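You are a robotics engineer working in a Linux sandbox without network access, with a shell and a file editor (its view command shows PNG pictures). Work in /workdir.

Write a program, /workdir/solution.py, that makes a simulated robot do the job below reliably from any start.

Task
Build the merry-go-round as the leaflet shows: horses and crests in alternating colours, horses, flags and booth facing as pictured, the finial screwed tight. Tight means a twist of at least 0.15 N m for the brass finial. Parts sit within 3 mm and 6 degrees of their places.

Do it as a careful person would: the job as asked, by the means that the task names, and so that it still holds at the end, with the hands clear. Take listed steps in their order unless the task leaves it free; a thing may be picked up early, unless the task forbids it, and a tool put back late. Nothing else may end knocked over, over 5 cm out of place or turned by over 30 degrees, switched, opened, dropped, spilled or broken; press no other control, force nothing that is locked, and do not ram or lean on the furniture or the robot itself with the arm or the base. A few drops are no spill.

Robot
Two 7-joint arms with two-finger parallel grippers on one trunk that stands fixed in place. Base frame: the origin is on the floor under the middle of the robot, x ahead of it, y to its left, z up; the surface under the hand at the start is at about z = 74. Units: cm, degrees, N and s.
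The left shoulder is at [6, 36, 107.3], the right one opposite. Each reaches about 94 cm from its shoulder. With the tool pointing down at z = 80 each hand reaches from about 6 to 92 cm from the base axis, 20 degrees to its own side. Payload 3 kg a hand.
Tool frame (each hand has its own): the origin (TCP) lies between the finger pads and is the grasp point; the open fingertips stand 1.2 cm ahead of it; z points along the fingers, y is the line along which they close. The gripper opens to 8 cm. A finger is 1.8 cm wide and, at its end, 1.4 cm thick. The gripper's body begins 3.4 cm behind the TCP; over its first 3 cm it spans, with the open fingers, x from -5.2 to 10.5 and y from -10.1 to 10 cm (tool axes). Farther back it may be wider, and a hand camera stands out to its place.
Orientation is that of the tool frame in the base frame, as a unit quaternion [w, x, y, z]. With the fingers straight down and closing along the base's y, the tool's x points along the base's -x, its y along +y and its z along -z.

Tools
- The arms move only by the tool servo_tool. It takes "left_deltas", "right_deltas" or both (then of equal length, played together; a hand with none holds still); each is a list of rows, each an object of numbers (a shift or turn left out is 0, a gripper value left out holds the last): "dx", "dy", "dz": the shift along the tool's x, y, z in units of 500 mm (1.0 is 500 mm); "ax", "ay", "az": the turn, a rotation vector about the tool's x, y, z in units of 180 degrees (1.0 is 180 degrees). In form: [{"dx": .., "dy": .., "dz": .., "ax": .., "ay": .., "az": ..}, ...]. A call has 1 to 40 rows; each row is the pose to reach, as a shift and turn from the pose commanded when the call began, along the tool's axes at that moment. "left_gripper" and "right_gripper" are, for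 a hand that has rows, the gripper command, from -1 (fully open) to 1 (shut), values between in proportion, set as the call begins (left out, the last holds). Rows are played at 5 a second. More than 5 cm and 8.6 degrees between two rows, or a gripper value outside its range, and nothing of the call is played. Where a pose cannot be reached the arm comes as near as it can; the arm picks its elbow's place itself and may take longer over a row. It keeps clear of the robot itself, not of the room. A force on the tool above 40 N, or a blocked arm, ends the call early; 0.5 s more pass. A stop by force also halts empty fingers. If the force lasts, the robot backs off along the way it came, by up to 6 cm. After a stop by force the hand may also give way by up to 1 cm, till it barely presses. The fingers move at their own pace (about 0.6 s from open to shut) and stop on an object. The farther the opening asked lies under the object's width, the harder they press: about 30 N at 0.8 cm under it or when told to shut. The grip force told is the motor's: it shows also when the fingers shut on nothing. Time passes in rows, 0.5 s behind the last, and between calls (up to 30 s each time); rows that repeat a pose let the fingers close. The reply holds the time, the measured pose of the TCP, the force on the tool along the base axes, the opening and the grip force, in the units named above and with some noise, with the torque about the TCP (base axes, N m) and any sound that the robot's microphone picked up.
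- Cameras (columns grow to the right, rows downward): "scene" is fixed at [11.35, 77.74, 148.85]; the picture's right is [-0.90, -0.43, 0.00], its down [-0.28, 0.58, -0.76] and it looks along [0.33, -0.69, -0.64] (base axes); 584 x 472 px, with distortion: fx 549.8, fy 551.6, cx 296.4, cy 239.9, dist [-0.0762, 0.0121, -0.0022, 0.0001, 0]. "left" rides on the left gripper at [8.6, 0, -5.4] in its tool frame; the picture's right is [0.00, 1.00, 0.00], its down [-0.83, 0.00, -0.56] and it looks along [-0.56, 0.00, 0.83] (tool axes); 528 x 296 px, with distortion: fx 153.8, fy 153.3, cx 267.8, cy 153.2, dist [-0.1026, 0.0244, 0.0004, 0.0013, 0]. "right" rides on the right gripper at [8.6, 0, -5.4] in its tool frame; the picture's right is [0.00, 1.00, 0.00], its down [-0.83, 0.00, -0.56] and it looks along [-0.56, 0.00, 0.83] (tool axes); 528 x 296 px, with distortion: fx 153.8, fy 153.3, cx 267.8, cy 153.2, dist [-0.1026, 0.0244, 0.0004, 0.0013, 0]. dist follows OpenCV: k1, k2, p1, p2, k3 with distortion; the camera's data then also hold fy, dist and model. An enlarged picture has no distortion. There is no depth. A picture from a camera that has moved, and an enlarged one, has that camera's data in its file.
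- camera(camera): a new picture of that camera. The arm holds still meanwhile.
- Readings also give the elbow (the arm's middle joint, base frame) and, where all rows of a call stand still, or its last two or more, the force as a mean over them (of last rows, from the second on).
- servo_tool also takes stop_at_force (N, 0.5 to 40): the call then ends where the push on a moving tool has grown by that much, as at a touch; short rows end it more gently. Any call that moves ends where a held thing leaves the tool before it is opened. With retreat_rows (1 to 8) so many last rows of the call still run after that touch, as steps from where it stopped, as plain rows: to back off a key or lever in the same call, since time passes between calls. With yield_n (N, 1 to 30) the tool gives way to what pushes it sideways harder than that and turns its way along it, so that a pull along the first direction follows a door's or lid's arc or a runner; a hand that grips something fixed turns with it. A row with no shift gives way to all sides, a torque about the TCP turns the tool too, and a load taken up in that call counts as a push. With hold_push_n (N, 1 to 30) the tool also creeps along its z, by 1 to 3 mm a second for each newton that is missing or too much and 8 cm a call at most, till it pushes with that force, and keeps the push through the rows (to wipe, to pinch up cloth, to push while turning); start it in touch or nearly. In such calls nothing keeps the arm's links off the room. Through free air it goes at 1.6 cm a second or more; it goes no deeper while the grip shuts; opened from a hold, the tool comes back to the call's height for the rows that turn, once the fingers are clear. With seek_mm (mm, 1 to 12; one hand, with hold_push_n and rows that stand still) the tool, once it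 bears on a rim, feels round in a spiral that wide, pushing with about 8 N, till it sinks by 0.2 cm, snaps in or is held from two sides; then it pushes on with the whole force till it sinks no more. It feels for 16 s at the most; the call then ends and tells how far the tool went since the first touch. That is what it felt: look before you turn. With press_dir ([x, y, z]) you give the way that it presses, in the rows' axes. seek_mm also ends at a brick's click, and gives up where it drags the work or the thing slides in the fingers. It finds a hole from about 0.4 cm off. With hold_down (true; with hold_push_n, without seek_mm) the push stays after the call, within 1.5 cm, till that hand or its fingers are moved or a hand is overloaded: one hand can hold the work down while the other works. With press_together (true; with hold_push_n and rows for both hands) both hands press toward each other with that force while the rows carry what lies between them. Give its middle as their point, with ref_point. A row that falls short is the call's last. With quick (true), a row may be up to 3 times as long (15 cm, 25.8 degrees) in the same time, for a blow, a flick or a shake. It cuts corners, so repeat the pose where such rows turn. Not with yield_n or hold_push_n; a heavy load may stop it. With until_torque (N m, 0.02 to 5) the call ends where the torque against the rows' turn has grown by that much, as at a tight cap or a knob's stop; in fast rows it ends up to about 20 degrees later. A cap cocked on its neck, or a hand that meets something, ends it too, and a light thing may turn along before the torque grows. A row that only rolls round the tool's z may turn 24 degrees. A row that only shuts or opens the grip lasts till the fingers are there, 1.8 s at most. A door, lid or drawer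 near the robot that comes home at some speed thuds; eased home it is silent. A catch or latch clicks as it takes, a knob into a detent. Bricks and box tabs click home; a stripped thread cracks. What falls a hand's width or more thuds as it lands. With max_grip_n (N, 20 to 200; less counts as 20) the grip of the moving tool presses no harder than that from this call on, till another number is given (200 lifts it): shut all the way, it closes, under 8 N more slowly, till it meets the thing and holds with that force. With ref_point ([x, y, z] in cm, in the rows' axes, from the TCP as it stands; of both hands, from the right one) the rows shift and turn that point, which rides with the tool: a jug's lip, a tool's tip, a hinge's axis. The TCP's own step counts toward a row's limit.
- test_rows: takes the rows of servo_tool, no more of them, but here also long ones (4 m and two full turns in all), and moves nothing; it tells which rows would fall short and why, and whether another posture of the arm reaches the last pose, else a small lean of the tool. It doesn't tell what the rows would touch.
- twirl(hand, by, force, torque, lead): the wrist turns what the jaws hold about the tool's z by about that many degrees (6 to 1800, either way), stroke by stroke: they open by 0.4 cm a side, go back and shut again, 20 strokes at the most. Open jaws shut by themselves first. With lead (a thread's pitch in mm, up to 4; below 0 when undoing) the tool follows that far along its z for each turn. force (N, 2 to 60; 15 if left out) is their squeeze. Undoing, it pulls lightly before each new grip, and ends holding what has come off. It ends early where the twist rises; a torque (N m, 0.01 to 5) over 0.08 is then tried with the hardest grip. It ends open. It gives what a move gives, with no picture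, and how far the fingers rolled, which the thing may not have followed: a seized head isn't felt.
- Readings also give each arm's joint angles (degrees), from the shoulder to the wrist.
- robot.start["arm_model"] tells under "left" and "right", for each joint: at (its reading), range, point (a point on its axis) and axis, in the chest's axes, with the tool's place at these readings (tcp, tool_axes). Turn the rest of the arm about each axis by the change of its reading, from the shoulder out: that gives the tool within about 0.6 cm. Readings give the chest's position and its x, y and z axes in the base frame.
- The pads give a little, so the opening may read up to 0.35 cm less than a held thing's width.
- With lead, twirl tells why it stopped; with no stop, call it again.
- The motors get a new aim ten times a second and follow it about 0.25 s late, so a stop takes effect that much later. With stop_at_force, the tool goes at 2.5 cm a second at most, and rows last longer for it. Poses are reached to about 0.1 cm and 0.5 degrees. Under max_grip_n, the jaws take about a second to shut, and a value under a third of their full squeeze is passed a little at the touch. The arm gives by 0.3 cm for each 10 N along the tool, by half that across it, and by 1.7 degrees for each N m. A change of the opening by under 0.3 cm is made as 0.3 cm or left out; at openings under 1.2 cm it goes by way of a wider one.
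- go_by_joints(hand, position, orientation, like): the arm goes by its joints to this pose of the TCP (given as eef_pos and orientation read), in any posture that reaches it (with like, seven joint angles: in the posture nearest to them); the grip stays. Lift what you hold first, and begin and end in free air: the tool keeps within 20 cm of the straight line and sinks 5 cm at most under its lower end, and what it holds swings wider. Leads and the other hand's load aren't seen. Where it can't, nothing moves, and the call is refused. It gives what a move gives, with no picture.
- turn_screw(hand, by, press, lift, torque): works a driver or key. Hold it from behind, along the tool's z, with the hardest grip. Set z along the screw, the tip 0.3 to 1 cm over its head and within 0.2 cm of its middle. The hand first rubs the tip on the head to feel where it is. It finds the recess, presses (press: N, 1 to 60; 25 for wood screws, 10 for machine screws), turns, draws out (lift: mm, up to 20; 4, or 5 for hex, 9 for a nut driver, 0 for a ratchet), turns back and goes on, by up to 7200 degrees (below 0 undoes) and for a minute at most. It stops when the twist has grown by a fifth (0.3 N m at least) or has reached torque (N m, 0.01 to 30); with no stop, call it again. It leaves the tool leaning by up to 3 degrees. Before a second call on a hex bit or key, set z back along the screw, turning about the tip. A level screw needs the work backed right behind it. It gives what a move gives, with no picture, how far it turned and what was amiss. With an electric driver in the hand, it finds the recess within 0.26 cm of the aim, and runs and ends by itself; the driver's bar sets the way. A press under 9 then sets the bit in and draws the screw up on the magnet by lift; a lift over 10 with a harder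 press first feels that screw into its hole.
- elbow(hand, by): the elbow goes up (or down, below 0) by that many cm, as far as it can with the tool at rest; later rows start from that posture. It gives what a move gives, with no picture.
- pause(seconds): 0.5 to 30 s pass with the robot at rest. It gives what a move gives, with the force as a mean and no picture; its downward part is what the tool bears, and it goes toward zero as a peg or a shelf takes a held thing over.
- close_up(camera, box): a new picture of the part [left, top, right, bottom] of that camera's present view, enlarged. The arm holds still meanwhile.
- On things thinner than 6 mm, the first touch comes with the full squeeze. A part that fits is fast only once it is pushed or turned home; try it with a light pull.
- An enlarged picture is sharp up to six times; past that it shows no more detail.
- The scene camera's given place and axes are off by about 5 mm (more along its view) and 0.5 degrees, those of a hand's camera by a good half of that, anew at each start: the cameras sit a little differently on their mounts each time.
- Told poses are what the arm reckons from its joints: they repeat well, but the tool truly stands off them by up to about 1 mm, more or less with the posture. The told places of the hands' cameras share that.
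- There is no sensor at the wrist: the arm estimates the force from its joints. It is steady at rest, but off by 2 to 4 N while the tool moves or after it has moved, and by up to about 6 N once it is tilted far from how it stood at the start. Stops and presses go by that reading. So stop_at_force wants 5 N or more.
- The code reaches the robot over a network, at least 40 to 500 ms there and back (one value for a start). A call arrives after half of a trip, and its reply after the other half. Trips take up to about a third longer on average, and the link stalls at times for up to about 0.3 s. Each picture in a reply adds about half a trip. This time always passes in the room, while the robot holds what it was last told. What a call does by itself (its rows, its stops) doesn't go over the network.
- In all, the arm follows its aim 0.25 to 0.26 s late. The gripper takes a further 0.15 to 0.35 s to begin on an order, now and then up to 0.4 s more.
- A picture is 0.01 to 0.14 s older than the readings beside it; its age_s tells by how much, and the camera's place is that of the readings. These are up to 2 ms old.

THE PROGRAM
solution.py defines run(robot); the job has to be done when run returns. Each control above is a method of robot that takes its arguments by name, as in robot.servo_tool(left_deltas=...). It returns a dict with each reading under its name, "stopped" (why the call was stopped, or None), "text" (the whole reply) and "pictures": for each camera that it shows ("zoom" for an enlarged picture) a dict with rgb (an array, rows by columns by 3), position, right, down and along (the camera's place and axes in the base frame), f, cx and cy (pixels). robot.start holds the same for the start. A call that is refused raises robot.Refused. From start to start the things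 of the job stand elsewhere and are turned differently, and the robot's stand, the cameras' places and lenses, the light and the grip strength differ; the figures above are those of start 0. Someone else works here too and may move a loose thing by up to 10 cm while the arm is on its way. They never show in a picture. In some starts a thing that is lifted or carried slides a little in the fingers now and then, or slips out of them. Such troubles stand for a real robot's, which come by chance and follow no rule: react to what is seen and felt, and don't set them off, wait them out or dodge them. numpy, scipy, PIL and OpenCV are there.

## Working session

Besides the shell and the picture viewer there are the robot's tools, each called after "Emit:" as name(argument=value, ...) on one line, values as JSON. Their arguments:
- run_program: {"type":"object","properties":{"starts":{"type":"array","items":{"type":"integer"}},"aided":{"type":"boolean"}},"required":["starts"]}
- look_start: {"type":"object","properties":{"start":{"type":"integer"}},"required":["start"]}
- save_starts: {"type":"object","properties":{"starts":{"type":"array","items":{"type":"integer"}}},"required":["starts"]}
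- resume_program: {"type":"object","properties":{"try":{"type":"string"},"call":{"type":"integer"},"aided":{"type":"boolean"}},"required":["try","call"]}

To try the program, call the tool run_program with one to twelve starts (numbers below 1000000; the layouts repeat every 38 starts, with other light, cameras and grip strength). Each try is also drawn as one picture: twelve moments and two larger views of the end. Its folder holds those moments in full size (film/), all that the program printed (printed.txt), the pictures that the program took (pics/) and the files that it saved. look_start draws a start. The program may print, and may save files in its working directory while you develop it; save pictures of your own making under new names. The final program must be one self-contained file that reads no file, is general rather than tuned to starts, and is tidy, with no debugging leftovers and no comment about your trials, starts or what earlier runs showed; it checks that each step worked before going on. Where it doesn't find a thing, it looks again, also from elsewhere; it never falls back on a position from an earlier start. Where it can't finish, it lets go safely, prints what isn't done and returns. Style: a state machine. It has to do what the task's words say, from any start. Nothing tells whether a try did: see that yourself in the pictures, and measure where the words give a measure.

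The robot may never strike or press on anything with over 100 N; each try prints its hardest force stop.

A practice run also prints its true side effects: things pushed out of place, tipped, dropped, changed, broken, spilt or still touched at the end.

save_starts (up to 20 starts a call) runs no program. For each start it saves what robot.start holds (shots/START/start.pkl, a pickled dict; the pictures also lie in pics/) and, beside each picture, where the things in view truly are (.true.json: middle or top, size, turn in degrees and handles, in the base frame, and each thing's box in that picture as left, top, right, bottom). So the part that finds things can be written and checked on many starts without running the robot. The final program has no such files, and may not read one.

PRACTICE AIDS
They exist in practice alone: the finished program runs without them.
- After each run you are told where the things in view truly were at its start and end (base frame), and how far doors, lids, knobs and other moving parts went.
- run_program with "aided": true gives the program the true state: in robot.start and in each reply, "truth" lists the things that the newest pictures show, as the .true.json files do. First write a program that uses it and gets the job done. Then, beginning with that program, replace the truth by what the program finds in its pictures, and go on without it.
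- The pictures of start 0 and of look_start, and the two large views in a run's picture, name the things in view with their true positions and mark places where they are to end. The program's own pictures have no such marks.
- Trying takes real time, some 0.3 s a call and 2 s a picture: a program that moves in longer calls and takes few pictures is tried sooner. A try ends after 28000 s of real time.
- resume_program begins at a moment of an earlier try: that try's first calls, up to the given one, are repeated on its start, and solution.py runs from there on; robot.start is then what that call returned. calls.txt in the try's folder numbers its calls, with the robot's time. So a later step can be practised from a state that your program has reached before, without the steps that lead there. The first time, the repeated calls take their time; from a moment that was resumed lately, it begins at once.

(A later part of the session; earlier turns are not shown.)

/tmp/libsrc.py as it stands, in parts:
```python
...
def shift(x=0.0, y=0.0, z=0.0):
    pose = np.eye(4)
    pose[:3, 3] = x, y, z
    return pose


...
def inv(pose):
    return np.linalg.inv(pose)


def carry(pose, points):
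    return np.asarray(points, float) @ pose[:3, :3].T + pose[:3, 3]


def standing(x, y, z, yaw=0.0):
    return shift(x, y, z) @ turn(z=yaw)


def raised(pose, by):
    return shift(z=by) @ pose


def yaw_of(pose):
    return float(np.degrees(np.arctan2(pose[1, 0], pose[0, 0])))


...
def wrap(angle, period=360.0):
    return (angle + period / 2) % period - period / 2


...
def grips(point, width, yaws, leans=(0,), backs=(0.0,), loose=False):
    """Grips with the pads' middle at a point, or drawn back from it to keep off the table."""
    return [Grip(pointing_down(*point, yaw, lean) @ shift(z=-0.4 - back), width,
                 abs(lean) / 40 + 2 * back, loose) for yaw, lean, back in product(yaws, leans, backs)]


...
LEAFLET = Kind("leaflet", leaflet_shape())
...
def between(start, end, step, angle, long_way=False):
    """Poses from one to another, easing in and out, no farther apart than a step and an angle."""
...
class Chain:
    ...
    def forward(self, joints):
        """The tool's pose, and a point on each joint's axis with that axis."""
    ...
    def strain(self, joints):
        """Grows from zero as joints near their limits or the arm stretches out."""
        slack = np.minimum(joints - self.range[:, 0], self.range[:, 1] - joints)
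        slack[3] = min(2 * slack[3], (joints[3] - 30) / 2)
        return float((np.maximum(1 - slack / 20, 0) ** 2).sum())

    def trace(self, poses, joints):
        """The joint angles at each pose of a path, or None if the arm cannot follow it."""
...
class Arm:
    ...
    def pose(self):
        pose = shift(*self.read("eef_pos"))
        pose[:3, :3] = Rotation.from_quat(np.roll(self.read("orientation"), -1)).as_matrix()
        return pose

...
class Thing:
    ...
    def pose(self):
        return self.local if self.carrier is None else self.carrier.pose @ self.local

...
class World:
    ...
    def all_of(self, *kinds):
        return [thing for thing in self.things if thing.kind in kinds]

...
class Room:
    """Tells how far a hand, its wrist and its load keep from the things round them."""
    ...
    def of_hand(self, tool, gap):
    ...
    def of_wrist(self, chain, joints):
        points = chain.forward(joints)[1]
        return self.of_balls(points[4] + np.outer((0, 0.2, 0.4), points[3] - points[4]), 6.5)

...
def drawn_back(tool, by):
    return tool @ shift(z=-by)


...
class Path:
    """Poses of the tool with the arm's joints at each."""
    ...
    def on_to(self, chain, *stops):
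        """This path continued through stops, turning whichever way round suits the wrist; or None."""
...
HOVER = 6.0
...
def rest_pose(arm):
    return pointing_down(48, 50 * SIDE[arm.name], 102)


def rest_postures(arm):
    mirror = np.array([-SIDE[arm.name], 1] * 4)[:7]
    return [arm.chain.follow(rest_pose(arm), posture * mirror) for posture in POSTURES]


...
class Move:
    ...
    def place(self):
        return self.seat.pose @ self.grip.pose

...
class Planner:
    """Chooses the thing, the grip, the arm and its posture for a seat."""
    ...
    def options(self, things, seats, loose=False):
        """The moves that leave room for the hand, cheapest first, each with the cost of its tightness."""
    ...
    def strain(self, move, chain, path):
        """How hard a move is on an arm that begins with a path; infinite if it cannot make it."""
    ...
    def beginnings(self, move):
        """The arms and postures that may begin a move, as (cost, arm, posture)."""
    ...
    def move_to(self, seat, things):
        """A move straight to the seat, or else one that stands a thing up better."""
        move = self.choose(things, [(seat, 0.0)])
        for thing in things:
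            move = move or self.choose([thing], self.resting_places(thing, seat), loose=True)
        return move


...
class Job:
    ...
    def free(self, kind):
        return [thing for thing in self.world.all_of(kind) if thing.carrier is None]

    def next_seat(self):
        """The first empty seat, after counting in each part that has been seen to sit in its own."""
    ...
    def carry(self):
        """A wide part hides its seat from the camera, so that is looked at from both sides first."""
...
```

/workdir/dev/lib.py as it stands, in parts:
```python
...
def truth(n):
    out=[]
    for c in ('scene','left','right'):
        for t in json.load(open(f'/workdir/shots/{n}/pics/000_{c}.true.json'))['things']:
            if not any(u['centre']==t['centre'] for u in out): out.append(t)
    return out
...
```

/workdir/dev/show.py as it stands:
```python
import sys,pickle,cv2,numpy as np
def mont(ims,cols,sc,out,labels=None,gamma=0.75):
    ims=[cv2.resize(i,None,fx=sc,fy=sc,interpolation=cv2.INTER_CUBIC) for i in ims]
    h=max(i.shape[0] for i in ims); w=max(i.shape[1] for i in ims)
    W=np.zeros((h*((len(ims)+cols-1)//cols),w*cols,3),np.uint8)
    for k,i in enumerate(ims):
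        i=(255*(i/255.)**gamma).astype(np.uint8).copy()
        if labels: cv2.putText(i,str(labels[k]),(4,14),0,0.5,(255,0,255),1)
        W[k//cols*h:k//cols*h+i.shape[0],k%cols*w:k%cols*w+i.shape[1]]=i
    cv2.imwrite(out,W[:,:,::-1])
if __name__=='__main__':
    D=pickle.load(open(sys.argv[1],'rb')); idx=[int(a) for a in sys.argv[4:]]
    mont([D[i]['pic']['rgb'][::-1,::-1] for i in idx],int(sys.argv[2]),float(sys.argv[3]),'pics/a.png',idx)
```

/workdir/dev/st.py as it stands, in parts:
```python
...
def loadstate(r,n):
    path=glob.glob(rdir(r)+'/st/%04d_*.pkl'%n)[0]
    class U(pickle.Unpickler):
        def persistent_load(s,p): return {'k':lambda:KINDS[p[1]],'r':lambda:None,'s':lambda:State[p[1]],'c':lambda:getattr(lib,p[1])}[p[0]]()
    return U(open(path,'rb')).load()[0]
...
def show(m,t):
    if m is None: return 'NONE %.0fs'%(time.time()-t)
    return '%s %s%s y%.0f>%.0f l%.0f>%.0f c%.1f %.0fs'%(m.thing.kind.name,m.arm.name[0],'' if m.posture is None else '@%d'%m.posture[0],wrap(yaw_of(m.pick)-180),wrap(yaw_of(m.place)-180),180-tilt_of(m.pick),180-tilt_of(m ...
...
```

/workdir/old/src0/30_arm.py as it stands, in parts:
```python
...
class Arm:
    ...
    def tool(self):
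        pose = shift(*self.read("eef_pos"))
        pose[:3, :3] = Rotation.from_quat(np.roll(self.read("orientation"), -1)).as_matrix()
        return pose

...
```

```bash
cd /workdir && sed -n '/^APPROACH call 565/,/^SEARCH/p' runs/025_start3/log.txt | cut -c1-190; python dev/vf.py 025_start3 573 577 581 583 588 590
```

```text
APPROACH call 565 real 1856 flag right seat at [ 47.04 -36.39  78.27] yaws 3 0 leans 35 35 cost 5.77 [-100.81  -58.31   71.57  137.75   55.62   77.99  -60.07]
  #566 go_by_joints r rows 0 t 1222 pos [ 48.04 -49.98 102.02] F [-0.5  0.4  0.3] gap 3.52 gf 0.1 J [-99 -53  71 138  52  74 -58]  
  #567 servo_tool l rows 23 t 1228 pos [ 47.9   50.08 101.95] F [-0.8  0.1  0. ] gap 1.54 gf 0.1 J [ 115   20 -135  142   18   54  -33]  
  #568 go_by_joints l rows 0 t 1232 pos [ 48.    50.02 102.01] F [ 0.5 -2.2  1. ] gap 1.54 gf 0.0 J [ -7 -15 -11 142  -4  52 -16]  
  #569 servo_tool r rows 14 t 1236 pos [ 43.04 -35.42  83.72] F [ 0.8  1.2 -1.1] gap 2.51 gf 0.1 J [-68 -68 106 166 138  50 -76]  
  #571 servo_tool r rows 15 t 1240 pos [ 45.84 -37.37  87.67] F [-0.2 -0.1 -0.3] gap 2.51 gf 0.1 J [-85 -70  90 150  79  73 -90]  
    fit flag        v[570, 572] s0.60 e 0.73 p 0.99 n  406 d [ 0.1  -0.09  0.01  0.53 -0.34  0.67]  0.3s
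  #573 servo_tool r rows 15 t 1244 pos [ 43.12 -35.61  83.67] F [ 0.6 -0.5 -1.4] gap 2.51 gf 0.0 J [-68 -68 106 166 139  51 -78]  
GRASP call 573 real 1871
  #574 servo_tool r rows 15 t 1248 pos [ 46.59 -35.47  78.79] F [ 1.1  0.2 -1.3] gap 2.51 gf 0.0 J [-79 -73 115 157 145  52 -80]  
    fit flag        v[575] s0.20 e 0.60 p 0.99 n  166 d [ 0.07 -0.    0.   -0.09  0.05  0.11]  0.1s
    fit flag        v[575, 570, 572] s0.20 e 0.69 p 0.99 n  573 d [-0.07  0.   -0.01  0.08 -0.07 -0.08]  0.1s
  #576 servo_tool r rows 3 t 1250 pos [ 46.58 -35.45  78.8 ] F [ 1.   0.5 -1.4] gap 0.41 gf 44.5 J [-79 -73 115 157 145  52 -80]  
LIFT call 576 real 1875
  #577 servo_tool r rows 7 t 1252 pos [ 46.66 -35.45  79.94] F [ 0.5  0.4 -0.7] gap 0.41 gf 43.8 J [-78 -72 113 158 143  52 -80]  
  #578 servo_tool r rows 5 t 1254 pos [ 46.65 -35.41  81.82] F [ 0.7 -0.1 -0.6] gap 0.41 gf 44.1 J [-76 -71 109 159 140  52 -79]  
    fit flag        v[579] s0.08 e 0.87 p 0.97 n  112 d [-0.07 -0.   -0.    0.1  -0.38 -0.4 ]  0.1s
CARRY call 579 real 1878
  #580 servo_tool r rows 13 t 1258 pos [46.4  -3.7  83.15] F [ 0.1  0.9 -0.9] gap 0.41 gf 44.0 J [-62 -56 121 135  95  11 -16]  
ALIGN call 580 real 1881
    fit flag        v[581] s0.08 e 0.89 p 0.93 n   78 d [-0.02  0.   -0.02  0.06 -0.1  -0.19]  0.1s
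    fit plinth      v[581] s0.20 e 0.66 p 0.56 n 1383 d [-0.    0.05 -0.03 -0.1   0.1   0.13]  1.5s
    fit plinth      v[581] s0.05 e 0.67 p 1.00 n  379 d [ 0.01  0.03  0.02 -0.36  0.13  0.2 ]  0.1s
  #582 servo_tool r rows 6 t 1262 pos [46.54 -3.78 81.27] F [ 0.8  0.9 -0.8] gap 0.41 gf 44.4 J [-64 -58 124 133 100  11 -19]  
    fit flag        v[583] s0.08 e 0.89 p 0.92 n   84 d [-0.05  0.   -0.03  0.01 -0.2  -0.11]  0.1s
    fit plinth      v[583] s0.20 e 0.62 p 0.51 n 1220 d [ 0.03 -0.01  0.01  0.29  0.4  -0.18]  1.4s
    fit plinth      v[583] s0.05 e 0.55 p 1.00 n  397 d [ 0.02  0.03  0.02 -0.43  0.08 -0.02]  0.1s
  #584 servo_tool r rows 2 t 1264 pos [46.54 -3.76 81.04] F [ 1.3  0.9 -0.9] gap 0.41 gf 43.7 J [-64 -59 124 133 100  11 -19]  
INSERT call 584 real 1890
  #585 servo_tool r rows 12 t 1268 pos [46.48 -3.73 79.75] F [-2.2  0.5  4.4] gap 0.41 gf 44.6 J [-65 -61 125 131 103  12 -21]  
RELEASE call 585 real 1894
  #586 servo_tool r rows 3 t 1270 pos [46.47 -3.73 79.76] F [ 1.   0.7 -1.5] gap 1.52 gf 0.0 J [-65 -61 125 131 103  12 -21]  
  #587 servo_tool r rows 9 t 1272 pos [43.07 -3.73 84.51] F [ 0.6  0.5 -1.4] gap 1.52 gf 0.1 J [-56 -52 120 140  90   9 -10]  
CHECK call 587 real 1900
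    fit plinth      v[588] s0.20 e 0.64 p 0.56 n 1476 d [ 0.02 -0.02  0.01  0.11  0.34 -0.31]  0.9s
    fit plinth      v[588] s0.05 e 0.74 p 0.86 n  409 d [-0.03  0.01 -0.01 -0.15  0.1   0.02]  0.1s
    fit flag        v[588] s0.15 e 0.36 p 0.12 n  160 BAD d [ 0.22 -0.09  0.1  -0.22  6.31  0.24]  0.1s
  #589 servo_tool r rows 15 t 1277 pos [45.73 -5.78 88.65] F [ 0.   1.3 -0.5] gap 1.52 gf 0.1 J [-67 -36 106 134  51  48 -33]  
    fit plinth      v[588, 590] s0.20 e 0.63 p 0.62 n 2727 d [ 0.02 -0.02  0.   -0.09  0.2   0.05]  1.1s
    fit plinth      v[588, 590] s0.05 e 0.65 p 0.93 n  983 d [ 0.    0.01 -0.   -0.17 -0.06 -0.04]  0.2s
    fit flag        v[588, 590] s0.15 e 0.30 p 0.05 n  365 BAD d [-0.07 -0.17 -0.27 -4.06 -0.59 -0.32]  0.2s
SEARCH call 590 real 1907Traceback (most recent call last):
  File "/workdir/dev/vf.py", line 21, in <module>
    n=int(a.rstrip('rb')); v=asview(V[n]); fs=[f for f in F if n in f['views']]; items=[]
                                    ~^^^
KeyError: 573
```

```bash
cd /workdir && python dev/vf.py 025_start3 583 588r 590r 602r; sed -n '/^INSERT call 559/,/^APPROACH call 565/p' runs/025_start3/log.txt | cut -c1-220; tail -5 runs/025_start3/calls.txt; grep -n "^58[3-9]\|^ *58[3-9]" runs/025_start3/calls.txt | cut -c1-250
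```

```text
INSERT call 559 real 1833
  #560 servo_tool l rows 12 t 1203 pos [46.78  1.48 80.26] F [ 0.7 -2.8 -1.7] gap 0.44 gf 43.8 J [106  52 -61 140 -30 -14  96] STOP stopped in row 6 (left hand): the force on the tool changed by as much as was asked; the
  #561 servo_tool l rows 10 t 1204 pos [46.77  1.48 80.26] F [-0.6 -1.6  1.7] gap 0.44 gf 43.4 J [106  52 -61 140 -30 -14  96] STOP stopped in row 4 (left hand): the force on the tool changed by as much as was asked; the
  #562 servo_tool l rows 3 t 1210 pos [46.55  1.46 79.35] F [-0.1 -2.3  0.6] gap 0.44 gf 43.9 J [105  54 -60 140 -29 -15  96] STOP stopped in row 3 (left hand): it sank and bears again, or is held from two sides; the com
RELEASE call 562 real 1848
  #563 servo_tool l rows 3 t 1211 pos [46.55  1.46 79.35] F [-1.  -2.1 -0.6] gap 1.54 gf 0.1 J [105  54 -60 140 -29 -15  96]  
  #564 servo_tool l rows 10 t 1214 pos [42.65  1.49 83.94] F [ 1.1 -2.7 -2.5] gap 1.54 gf 0.1 J [117  45 -68 148 -29 -10  94]  
CHECK call 564 real 1852
    fit plinth      v[565] s0.20 e 0.72 p 0.65 n 1491 d [ 0.02 -0.02  0.01  0.01 -0.07 -0.02]  0.6s
    fit plinth      v[565] s0.05 e 0.73 p 1.00 n  518 d [-0.02  0.01 -0.01  0.06  0.11  0.11]  0.1s
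    fit flag        v[565] s0.15 e 0.83 p 0.99 n  154 d [ 0.01  0.06 -0.    0.14 -0.07 -0.3 ]  0.1s
PLAN call 565 real 1853
APPROACH call 565 real 1856 flag right seat at [ 47.04 -36.39  78.27] yaws 3 0 leans 35 35 cost 5.77 [-100.81  -58.31   71.57  137.75   55.62   77.99  -60.07]
732 1490.7 s servo_tool
733 1490.9 s close_up
734 1491.2 s camera
735 1496.7 s servo_tool
736 1500.0 s go_by_joints
583:583 1261.7 s close_up
584:584 1264.5 s servo_tool
585:585 1267.6 s servo_tool
586:586 1269.5 s servo_tool
587:587 1272.0 s servo_tool
588:588 1272.2 s close_up
589:589 1277.2 s servo_tool
```

View /workdir/pics/a.png

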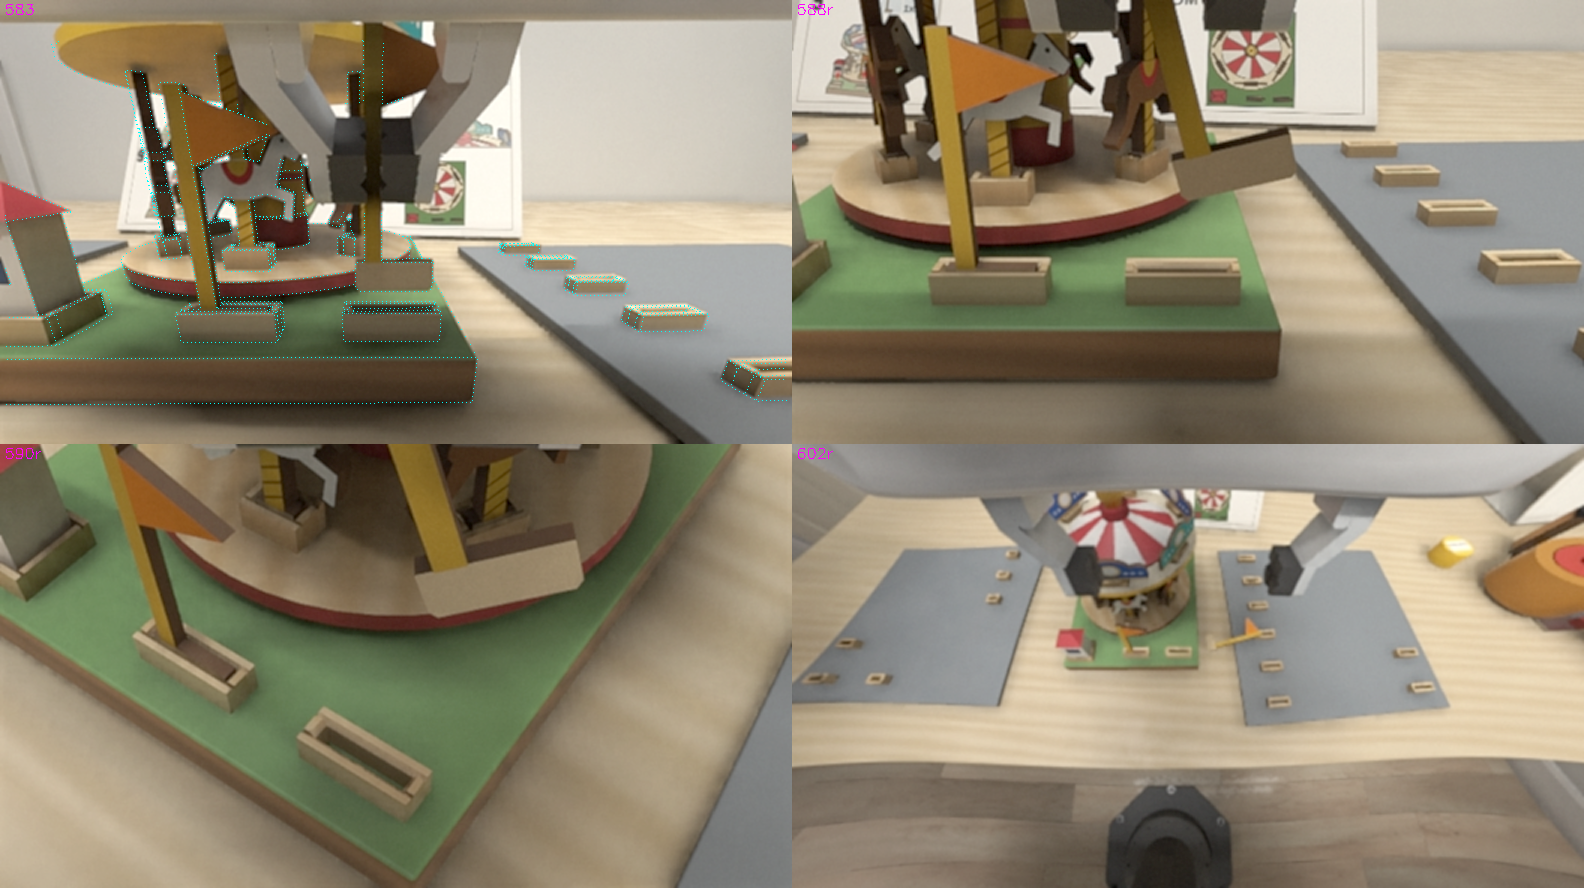

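```bash
cd /workdir/dev && cat > p1.py <<'EOF'
from st import *
job=loadstate('025_start20',210); W=job.world
seat=job.next_seat(); th=job.free(seat.kind); P=Planner(W,job.arms.values(),[])
print(seat.pose[:3,3],yaw_of(seat.pose),th[0].pose[:3,3], W.all_of(LEAFLET)[0].pose[:3,3])
ops=list(islice(P.options(th,[(seat,0.0)]),30)); print(len(ops))
for m,t in ops[:30:3]:
    s=[]
    for cost,arm,post in P.beginnings(m):
        path=Path([arm.aim],[arm.joints]) if post is None else Path([rest_pose(arm)],[post])
        s.append(round(P.strain(m,arm.chain,path),1))
    print(wrap(yaw_of(m.pick)-180).round(),wrap(yaw_of(m.place)-180).round(),round(m.cost,2),round(t,2),np.array(s))
arm=job.arms['right']; m=ops[0][0]
for z in (0,4,6,8,10):
    j=arm.chain.trace(between(rest_pose(arm),raised(m.place,z),3,7),rest_postures(arm)[0]); print(z,m.place[:3,3],None if j is None else j[-1].round())
print()
job=loadstate('025_start0',509); W=job.world
seat=job.next_seat(); th=job.free(seat.kind); P=Planner(W,job.arms.values(),[])
print(seat.pose[:3,3],[t.pose[:3,3] for t in th])
m=P.move_to(seat,th); print(show(m,time.time()),m.posture,m.arm.joints, m.arm.aim[:3,3])
EOF
python p1.py; sed -n '/^APPROACH call 509/,/^SEARCH/p' ../runs/025_start0/log.txt | cut -c1-200; sed -n '/^APPROACH call 484/,/^PLAN/p' ../runs/025_start0/log.txt | grep "#" | cut -c1-150
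```

```text
[75.89  6.12 84.83] -89.95294645039542 [ 74.69 -27.16  74.68] [89.    6.4  73.72]
30
APPROACH call 509 real 1814 flag right seat at [ 35.5  -46.65  78.24] yaws 3 -0 leans 40 40 cost 5.43 None
  NO ROUTE right [ 31.32 -45.75  83.02] yaw 3 tilt 40
PLAN call 509 real 1815
APPROACH call 509 real 1824 flag right seat at [ 35.5  -46.65  78.24] yaws 3 -0 leans 45 45 cost 5.98 None
  NO ROUTE right [ 30.91 -45.77  82.64] yaw 3 tilt 45
PLAN call 509 real 1825
APPROACH call 509 real 1835 flag right seat at [ 35.5  -46.65  78.24] yaws 3 -0 leans 35 35 cost 6.68 [ 59.2  -48.28 -70.35 138.82 -48.26  70.39  18.05]
  #510 servo_tool r rows 24 t 1249 pos [ 47.94 -50.09 102.04] F [0.4 0.7 0.2] gap 3.55 gf 0.0 J [-65 -21  46 142  18  54 -32]  
  #511 go_by_joints r rows 0 t 1254 pos [ 48.04 -49.94 101.95] F [ 0.9 -0.7  1.5] gap 3.55 gf 0.2 J [ 57 -44 -70 139 -45  68  16]  
  NO ROUTE right [ 31.76 -45.73  83.36] yaw 3 tilt 35
PLAN call 511 real 1853
APPROACH call 511 real 1865 flag right seat at [ 35.5  -46.65  78.24] yaws -177 180 leans 45 45 cost 7.15 None
  NO ROUTE right [ 30.63 -45.78  82.92] yaw -177 tilt 45
PLAN call 511 real 1867
APPROACH call 511 real 1880 flag right seat at [ 35.5  -46.65  78.24] yaws -177 180 leans 40 40 cost 8.18 None
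  NO ROUTE right [ 30.8  -45.77  83.63] yaw -177 tilt 40
PLAN call 511 real 1881
SEARCH call 511 real 1895
  #485 servo_tool r rows 18 t 1152 pos [ 47.78 -50.   101.98] F [0.5 1.  0.7] gap 3.52 gf 0.0 J [ 38 -25 -55 142 -25  56   1]  
  #486 go_by_joints r rows 0 t 1156 pos [ 47.96 -49.99 101.94] F [1.4 0.5 2.4] gap 3.52 gf 0.0 J [-91 -40  68 140  41  64 -50]  
  #487 servo_tool r rows 30 t 1163 pos [ 36.63 -31.78  82.49] F [ 2.5 -0.1  0. ] gap 4.62 gf 0.2 J [-63 -83 102 152  67  78  93]  
  #489 servo_tool r rows 14 t 1168 pos [ 34.96 -33.05  86.49] F [ 1.4  0.6 -0.4] gap 4.62 gf 0.0 J [-57 -71  87 168  83  72  41]  
  #491 servo_tool r rows 14 t 1172 pos [ 36.49 -31.74  82.43] F [ 2.2 -0.4  2. ] gap 4.62 gf 0.0 J [-62 -83 102 152  66  77  93]  
  #492 servo_tool r rows 15 t 1176 pos [ 35.04 -34.28  77.43] F [1.5 1.  1. ] gap 4.62 gf 0.1 J [-65 -83 112 153  75  72  91]  
  #494 servo_tool r rows 3 t 1179 pos [ 35.02 -34.26  77.41] F [1.4 0.3 0.9] gap 2.55 gf 30.3 J [-65 -84 112 153  75  72  91]  
  #495 servo_tool r rows 7 t 1181 pos [ 35.05 -34.29  78.55] F [ 1.   1.1 -1.4] gap 2.55 gf 30.3 J [-64 -84 110 154  73  73  91]  
  #496 servo_tool r rows 5 t 1183 pos [ 35.02 -34.27  80.34] F [ 1.7  0.3 -1.5] gap 2.55 gf 29.9 J [-63 -83 107 155  70  74  90]  
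  #498 servo_tool r rows 27 t 1191 pos [41.14 -1.51 81.6 ] F [1.5 0.1 1.4] gap 2.55 gf 30.0 J [-49 -64 117 138  90  23   0]  
  #500 servo_tool r rows 6 t 1195 pos [41.03 -1.51 79.85] F [ 1.8 -0.1  2.2] gap 2.55 gf 30.0 J [-51 -65 119 137  95  22  -4]  
  #502 servo_tool r rows 2 t 1197 pos [41.05 -1.56 79.59] F [ 1.3 -0.7  2.1] gap 2.55 gf 30.6 J [-51 -66 120 137  95  22  -4]  
  #503 servo_tool r rows 12 t 1200 pos [41.01 -1.59 79.31] F [ 0.8 -1.   3.1] gap 2.55 gf 29.6 J [-51 -66 120 136  96  21  -4] STOP stopped in row 6 (
  #504 servo_tool r rows 10 t 1201 pos [41.01 -1.59 79.31] F [ 1.1 -0.7  2.3] gap 2.55 gf 29.7 J [-51 -66 120 136  96  21  -4] STOP stopped in row 4 (
  #505 servo_tool r rows 3 t 1206 pos [40.77 -1.54 78.41] F [0.9 0.3 4.1] gap 2.55 gf 30.1 J [-52 -67 121 136  98  21  -5] STOP stopped in row 3 (righ
  #506 servo_tool r rows 4 t 1208 pos [40.76 -1.54 78.41] F [0.8 0.4 3.6] gap 2.55 gf 29.7 J [-52 -67 121 136  98  21  -5] STOP stopped in row 4 (righ
  #507 servo_tool r rows 3 t 1210 pos [40.77 -1.54 78.41] F [0.8 0.3 3.1] gap 3.55 gf 0.1 J [-52 -67 121 136  98  21  -5]  
  #508 servo_tool r rows 11 t 1213 pos [37.74 -1.52 83.5 ] F [1.4 1.4 1.2] gap 3.55 gf 0.0 J [-42 -60 114 144  87  22   4]  Traceback (most recent call last):
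  File "/workdir/dev/p1.py", line 11, in <module>
    print(wrap(yaw_of(m.pick)-180).round(),wrap(yaw_of(m.place)-180).round(),round(m.cost,2),round(t,2),np.array(s))
          ^^^^^^^^^^^^^^^^^^^^^^^^^^^^^^
AttributeError: 'float' object has no attribute 'round'
```

```bash
cd /workdir/dev && sed -i 's/wrap(yaw_of(m.pick)-180).round(),wrap(yaw_of(m.place)-180).round()/round(wrap(yaw_of(m.pick)-180)),round(wrap(yaw_of(m.place)-180))/' p1.py && cat >> p1.py <<'EOF'
arm=m.arm; goal=drawn_back(m.pick,HOVER); room=Room(W)
for lift, back, inward in sorted(product((0, 2, 4, 7, 11, 16, 22), (0, 6), (0, 10)), key=sum):
    first, last = drawn_back(arm.aim, back), drawn_back(goal, back)
    height = max(first[2, 3], last[2, 3]) + lift
    high = [shift(-inward, 0, height - tool[2, 3]) @ tool for tool in (first, last)]
    path = Path([arm.aim], [arm.joints]).on_to(arm.chain, first, *high, last, goal)
    print(lift,back,inward,path and (round(min(room.of_hand(p,3.5) for p in path.poses),2),round(min(room.of_wrist(arm.chain,j) for j in path.postures),2),path.postures[-1].round()))
EOF
python p1.py
```

```text
[75.89  6.12 84.83] -89.95294645039542 [ 74.69 -27.16  74.68] [89.    6.4  73.72]
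30
1 0 1.1 2.88 [inf inf inf inf inf inf inf inf inf inf inf inf]
-29 -30 1.24 2.88 [inf inf inf inf inf inf inf inf inf inf inf inf]
-44 15 1.24 2.88 [inf inf inf inf inf inf inf inf inf inf inf inf]
16 -45 1.25 2.88 [inf inf inf inf inf inf inf inf inf inf inf inf]
1 60 1.25 2.88 [inf inf inf inf inf inf inf inf inf inf inf inf]
-44 -45 1.32 2.88 [inf inf inf inf inf inf inf inf inf inf inf inf]
46 45 1.32 2.88 [inf inf inf inf inf inf inf inf inf inf inf inf]
-89 -30 1.39 2.88 [inf inf inf inf inf inf inf inf inf inf inf inf]
-59 60 1.39 2.88 [inf inf inf inf inf inf inf inf inf inf inf inf]
-89 30 1.39 2.88 [inf inf inf inf inf inf inf inf inf inf inf inf]
0 [75.89  6.12 86.78] None
4 [75.89  6.12 86.78] None
6 [75.89  6.12 86.78] None
8 [75.89  6.12 86.78] None
10 [75.89  6.12 86.78] None

[40.66 -8.54 75.57] [array([ 40.48, -45.99,  74.62]), array([ 35.5 , -46.19,  74.64])]
flag r y3>-0 l40>40 c5.4 0s None [-41.6 -60.4 113.9 143.6  87.   21.8   3.6] [37.68 -1.53 83.56]
0 0 0 None
2 0 0 None
4 0 0 None
0 6 0 None
7 0 0 None
2 6 0 None
0 0 10 None
4 6 0 None
11 0 0 None
2 0 10 None
7 6 0 None
4 0 10 None
0 6 10 None
16 0 0 None
7 0 10 None
11 6 0 None
2 6 10 None
4 6 10 None
11 0 10 None
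16 6 0 None
22 0 0 None
7 6 10 None
16 0 10 None
11 6 10 None
22 6 0 None
16 6 10 None
22 0 10 None
22 6 10 None
```

```bash
cd /workdir/dev && cat > p2.py <<'EOF'
from lib import *
for n in range(38):
    T=truth(n); p=[t for t in T if 'plinth' in t['name']]
    c=[t['centre'] for t in T if 'crest' in t['name']]; h=[t['centre'] for t in T if 'horse' in t['name']]
    if not p: print(n,'no plinth'); continue
    p=p[0]; o=np.array(p['centre'][:2])
    print(n,o,round(p['yaw']),'crests',len(c),(np.min(c,0)[:2]-o).round(0) if c else '',(np.max(c,0)[:2]-o).round(0) if c else '','horses',len(h),(np.min(h,0)[:2]-o).round(0) if h else '',(np.max(h,0)[:2]-o).round(0) if h else '')
EOF
python p2.py
```

```text
0 [48.8 -7.7] 79 crests 6 [-15. -19.] [  8. -17.] horses 6 [-11.  21.] [11. 40.]
1 [63.9 -2.1] -93 crests 6 [-11. -18.] [ 12. -17.] horses 6 [-11.  21.] [11. 40.]
2 [70.9  4. ] -117 crests 6 [-10. -19.] [ 13. -19.] horses 6 [-8. 24.] [14. 44.]
3 [55.   1.7] -90 crests 6 [-14. -18.] [  9. -17.] horses 6 [-11.  22.] [11. 41.]
4 [65.  -9.4] -97 crests 6 [-14. -22.] [  9. -22.] horses 6 [-12.  23.] [10. 42.]
5 [52.9  1.7] 95 crests 6 [-10. -20.] [ 13. -20.] horses 6 [-10.  25.] [12. 44.]
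6 [58.3 -1. ] -164 crests 6 [-11. -22.] [ 12. -21.] horses 6 [-12.  25.] [10. 46.]
7 [59.2  1.6] -77 crests 6 [-15. -17.] [  8. -16.] horses 6 [-11.  22.] [10. 42.]
8 [ 68.1 -11. ] -164 crests 6 [-11. -19.] [ 12. -18.] horses 6 [-12.  26.] [10. 46.]
9 [59.   4.8] -126 crests 6 [-12. -22.] [ 10. -20.] horses 6 [-13.  22.] [ 9. 42.]
10 [71.9 -4.8] -104 crests 6 [-16. -20.] [  8. -19.] horses 6 [-14.  23.] [ 8. 42.]
11 [68.  -1.7] -86 crests 6 [-15. -24.] [  8. -23.] horses 6 [-15.  20.] [ 7. 40.]
12 [59.7 -4.6] 87 crests 6 [-13. -17.] [ 10. -16.] horses 6 [-13.  24.] [10. 43.]
13 [60.1  7.2] 11 crests 6 [-13. -20.] [ 10. -20.] horses 6 [-13.  20.] [ 7. 42.]
14 [50.4 -8.3] -169 crests 6 [-13. -20.] [ 10. -20.] horses 6 [-12.  22.] [10. 41.]
15 [58.1  0.3] 103 crests 6 [-11. -23.] [ 12. -22.] horses 6 [-11.  21.] [11. 40.]
16 [64.4 -3. ] -96 crests 6 [-12. -24.] [ 11. -24.] horses 6 [-12.  20.] [10. 40.]
17 [56.4  8.4] -137 crests 6 [-12. -21.] [ 11. -19.] horses 6 [-11.  21.] [10. 42.]
18 [64.4 12.5] 97 crests 6 [-12. -21.] [ 11. -21.] horses 6 [-11.  21.] [11. 40.]
19 [65.6 -3.4] 3 crests 6 [-16. -23.] [  7. -20.] horses 6 [-14.  25.] [ 9. 44.]
20 [74.1  6.2] 171 crests 6 [-17. -19.] [  6. -18.] horses 6 [-17.  24.] [ 6. 44.]
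21 [62.5 -0.2] -138 crests 6 [-10. -23.] [ 13. -23.] horses 6 [-9. 20.] [12. 40.]
22 [60.3  3.8] -30 crests 6 [-13. -26.] [ 10. -24.] horses 6 [-12.  21.] [10. 41.]
23 [57.   7.3] 61 crests 6 [-10. -20.] [ 14. -20.] horses 6 [-10.  21.] [12. 41.]
24 [63.4 -4.8] 119 crests 6 [-11. -18.] [ 12. -18.] horses 6 [-11.  22.] [10. 43.]
25 [61.8  7.4] 5 crests 6 [-15. -19.] [  8. -18.] horses 6 [-14.  20.] [ 6. 41.]
26 [53.2  3. ] 159 crests 6 [-11. -23.] [ 12. -22.] horses 6 [-13.  19.] [ 8. 39.]
27 [62.7 13.7] -99 crests 6 [-10. -20.] [ 12. -18.] horses 6 [-12.  20.] [10. 41.]
28 [50.8  9.8] 0 crests 6 [-13. -18.] [ 10. -18.] horses 6 [-13.  22.] [ 9. 41.]
29 [60.4  3.2] 111 crests 6 [-13. -18.] [ 10. -17.] horses 6 [-14.  25.] [ 9. 43.]
30 [66.1  8.9] 83 crests 6 [-10. -20.] [ 12. -20.] horses 6 [-9. 21.] [13. 41.]
31 [61.   0.8] -97 crests 6 [-14. -17.] [ 10. -16.] horses 6 [-16.  20.] [ 9. 37.]
32 [ 52.9 -10.6] -11 crests 6 [-11. -21.] [ 12. -19.] horses 6 [-10.  24.] [12. 43.]
33 [50.8  5.1] -84 crests 6 [-11. -23.] [ 11. -19.] horses 6 [-8. 23.] [14. 42.]
34 [51.3 -0.6] -2 crests 6 [-11. -23.] [ 11. -20.] horses 6 [-8. 22.] [14. 42.]
35 [47.3 -6.6] -108 crests 6 [-13. -20.] [ 10. -18.] horses 6 [-13.  22.] [ 9. 41.]
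36 [71.3  9.5] 163 crests 6 [ -9. -23.] [ 14. -23.] horses 6 [-8. 20.] [14. 39.]
37 [64.   6.4] -107 crests 6 [-12. -20.] [ 12. -20.] horses 6 [-11.  22.] [11. 41.]
```

```bash
cd /workdir/dev && cat > p3.py <<'EOF'
from st import *
job=loadstate('025_start0',509); W=job.world; arm=job.arms['right']; ch=arm.chain
T,P,A=ch.forward(arm.joints); print(carry(inv(T),P).round(1)); print(ch.range.T)
rng=np.random.default_rng(0)
def sols(pose,n=60):
    out=[]
    for _ in range(n):
        j=rng.uniform(*ch.range.T)*0.8; j[3]=rng.uniform(60,160)
        for k in range(4):
            T=ch.forward(j)[0]; tr=ch.trace(between(T,pose,6,15),j)
            if tr: out.append((ch.strain(tr[-1]),tr[-1])); break
            else: break
    return sorted(out,key=lambda s:s[0])
for x in (33,35.5,38,41):
  for lean,h in ((30,2.35),(40,3.0),(-30,2.35)):
    g=grips((-0.65,0,h),0.5,(90,),(lean,))[0] if lean>0 else grips((-0.65,0,h),0.5,(270,),(lean,))[0]
    pick=standing(x,-46,74.7,-87)@g.pose
    r=[]
    for t in (pick,drawn_back(pick,6),raised(pick,10)):
        s=sols(t,25); r.append('%d %.2f %s'%(len(s),s[0][0],s[0][1].round().astype(int)) if s else '-')
    print(x,lean,round(wrap(yaw_of(pick)-180)),' | '.join(r))
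EOF
python p3.py
```

```text
[[ 14.9 -34.6 -36.6]
 [ 14.9 -34.6 -36.6]
 [ 24.6 -16.4 -60.6]
 [ 22.9  -9.7 -56.2]
 [  8.8  -0.6 -20.7]
 [  8.8  -0.6 -20.7]
 [ -0.    0.  -10. ]]
[[-164.  -99. -164.    6. -164.  -33. -209.]
 [ 164.   99.  164.  174.  164.  179.  119.]]
33 30 3 6 0.09 [  26   12  -40  166  148   29 -162] | 2 0.69 [  -1   -8  -20  172  144   15 -167] | 3 0.21 [-149   25  100  166 -149    0   94]
33 40 3 8 0.45 [  30  -75 -136  167 -156   30   34] | - | 1 1.68 [-164   25  135  171  152    8 -185]
33 -30 -177 5 0.47 [-59  12  33 163 158  21  -8] | 3 0.53 [ 33 -12 -60 170 152  11  -3] | 4 0.25 [  31  -24  -79  166 -153    0  -81]
35.5 30 3 8 0.00 [  49  -65 -124  164 -144   34   50] | 4 0.33 [ -44   -5   29  170  141   18 -156] | 4 0.22 [ -15  -13    7  169  126    9 -135]
35.5 40 3 6 0.55 [  64   32  -67  171  151   52 -143] | 2 1.01 [   9   -8  -36  174  146   26 -175] | 3 0.42 [  33  -49  -99  171 -142   14   64]
35.5 -30 -177 8 0.03 [ 61  29 -63 166 142  39  43] | 7 0.25 [-21  -5   5 169 143  16  19] | 3 0.13 [ -3 -13  -6 168 130   6  39]
38 30 3 7 0.00 [  60   30  -61  162  141   38 -134] | 5 0.01 [ -11   -1   -4  165  144   15 -160] | 10 0.00 [  49  -24  -91  161 -140    2   91]
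38 40 3 7 0.11 [-130  -22  122  165  150   44 -152] | 6 0.42 [  35  -62 -120  170 -150   24   50] | 8 0.17 [ -26  -14   13  168  138   19 -150]
38 -30 -177 5 0.00 [  47  -76 -124  163 -140   42 -138] | 8 0.01 [-24  -2   9 165 144  15  20] | 5 0.24 [-154   10  142  161  140    2   25]
41 30 3 12 0.00 [  70   45  -65  160  138   46 -117] | 5 0.00 [-124   46   70  163 -135   21   66] | 11 0.00 [ 114   12 -118  162  119   14 -121]
41 40 3 3 0.09 [  42   22  -51  160  150   41 -153] | 7 0.10 [-138   65   62  167 -148   27   54] | 3 0.00 [  -9   -8   -4  162  142   16 -156]
41 -30 -177 8 0.00 [ 84  69 -66 163 141  63  83] | 2 0.00 [-128   52   70  165 -132   26 -122] | 11 0.00 [-10  -5   3 159 127   6  44]
```

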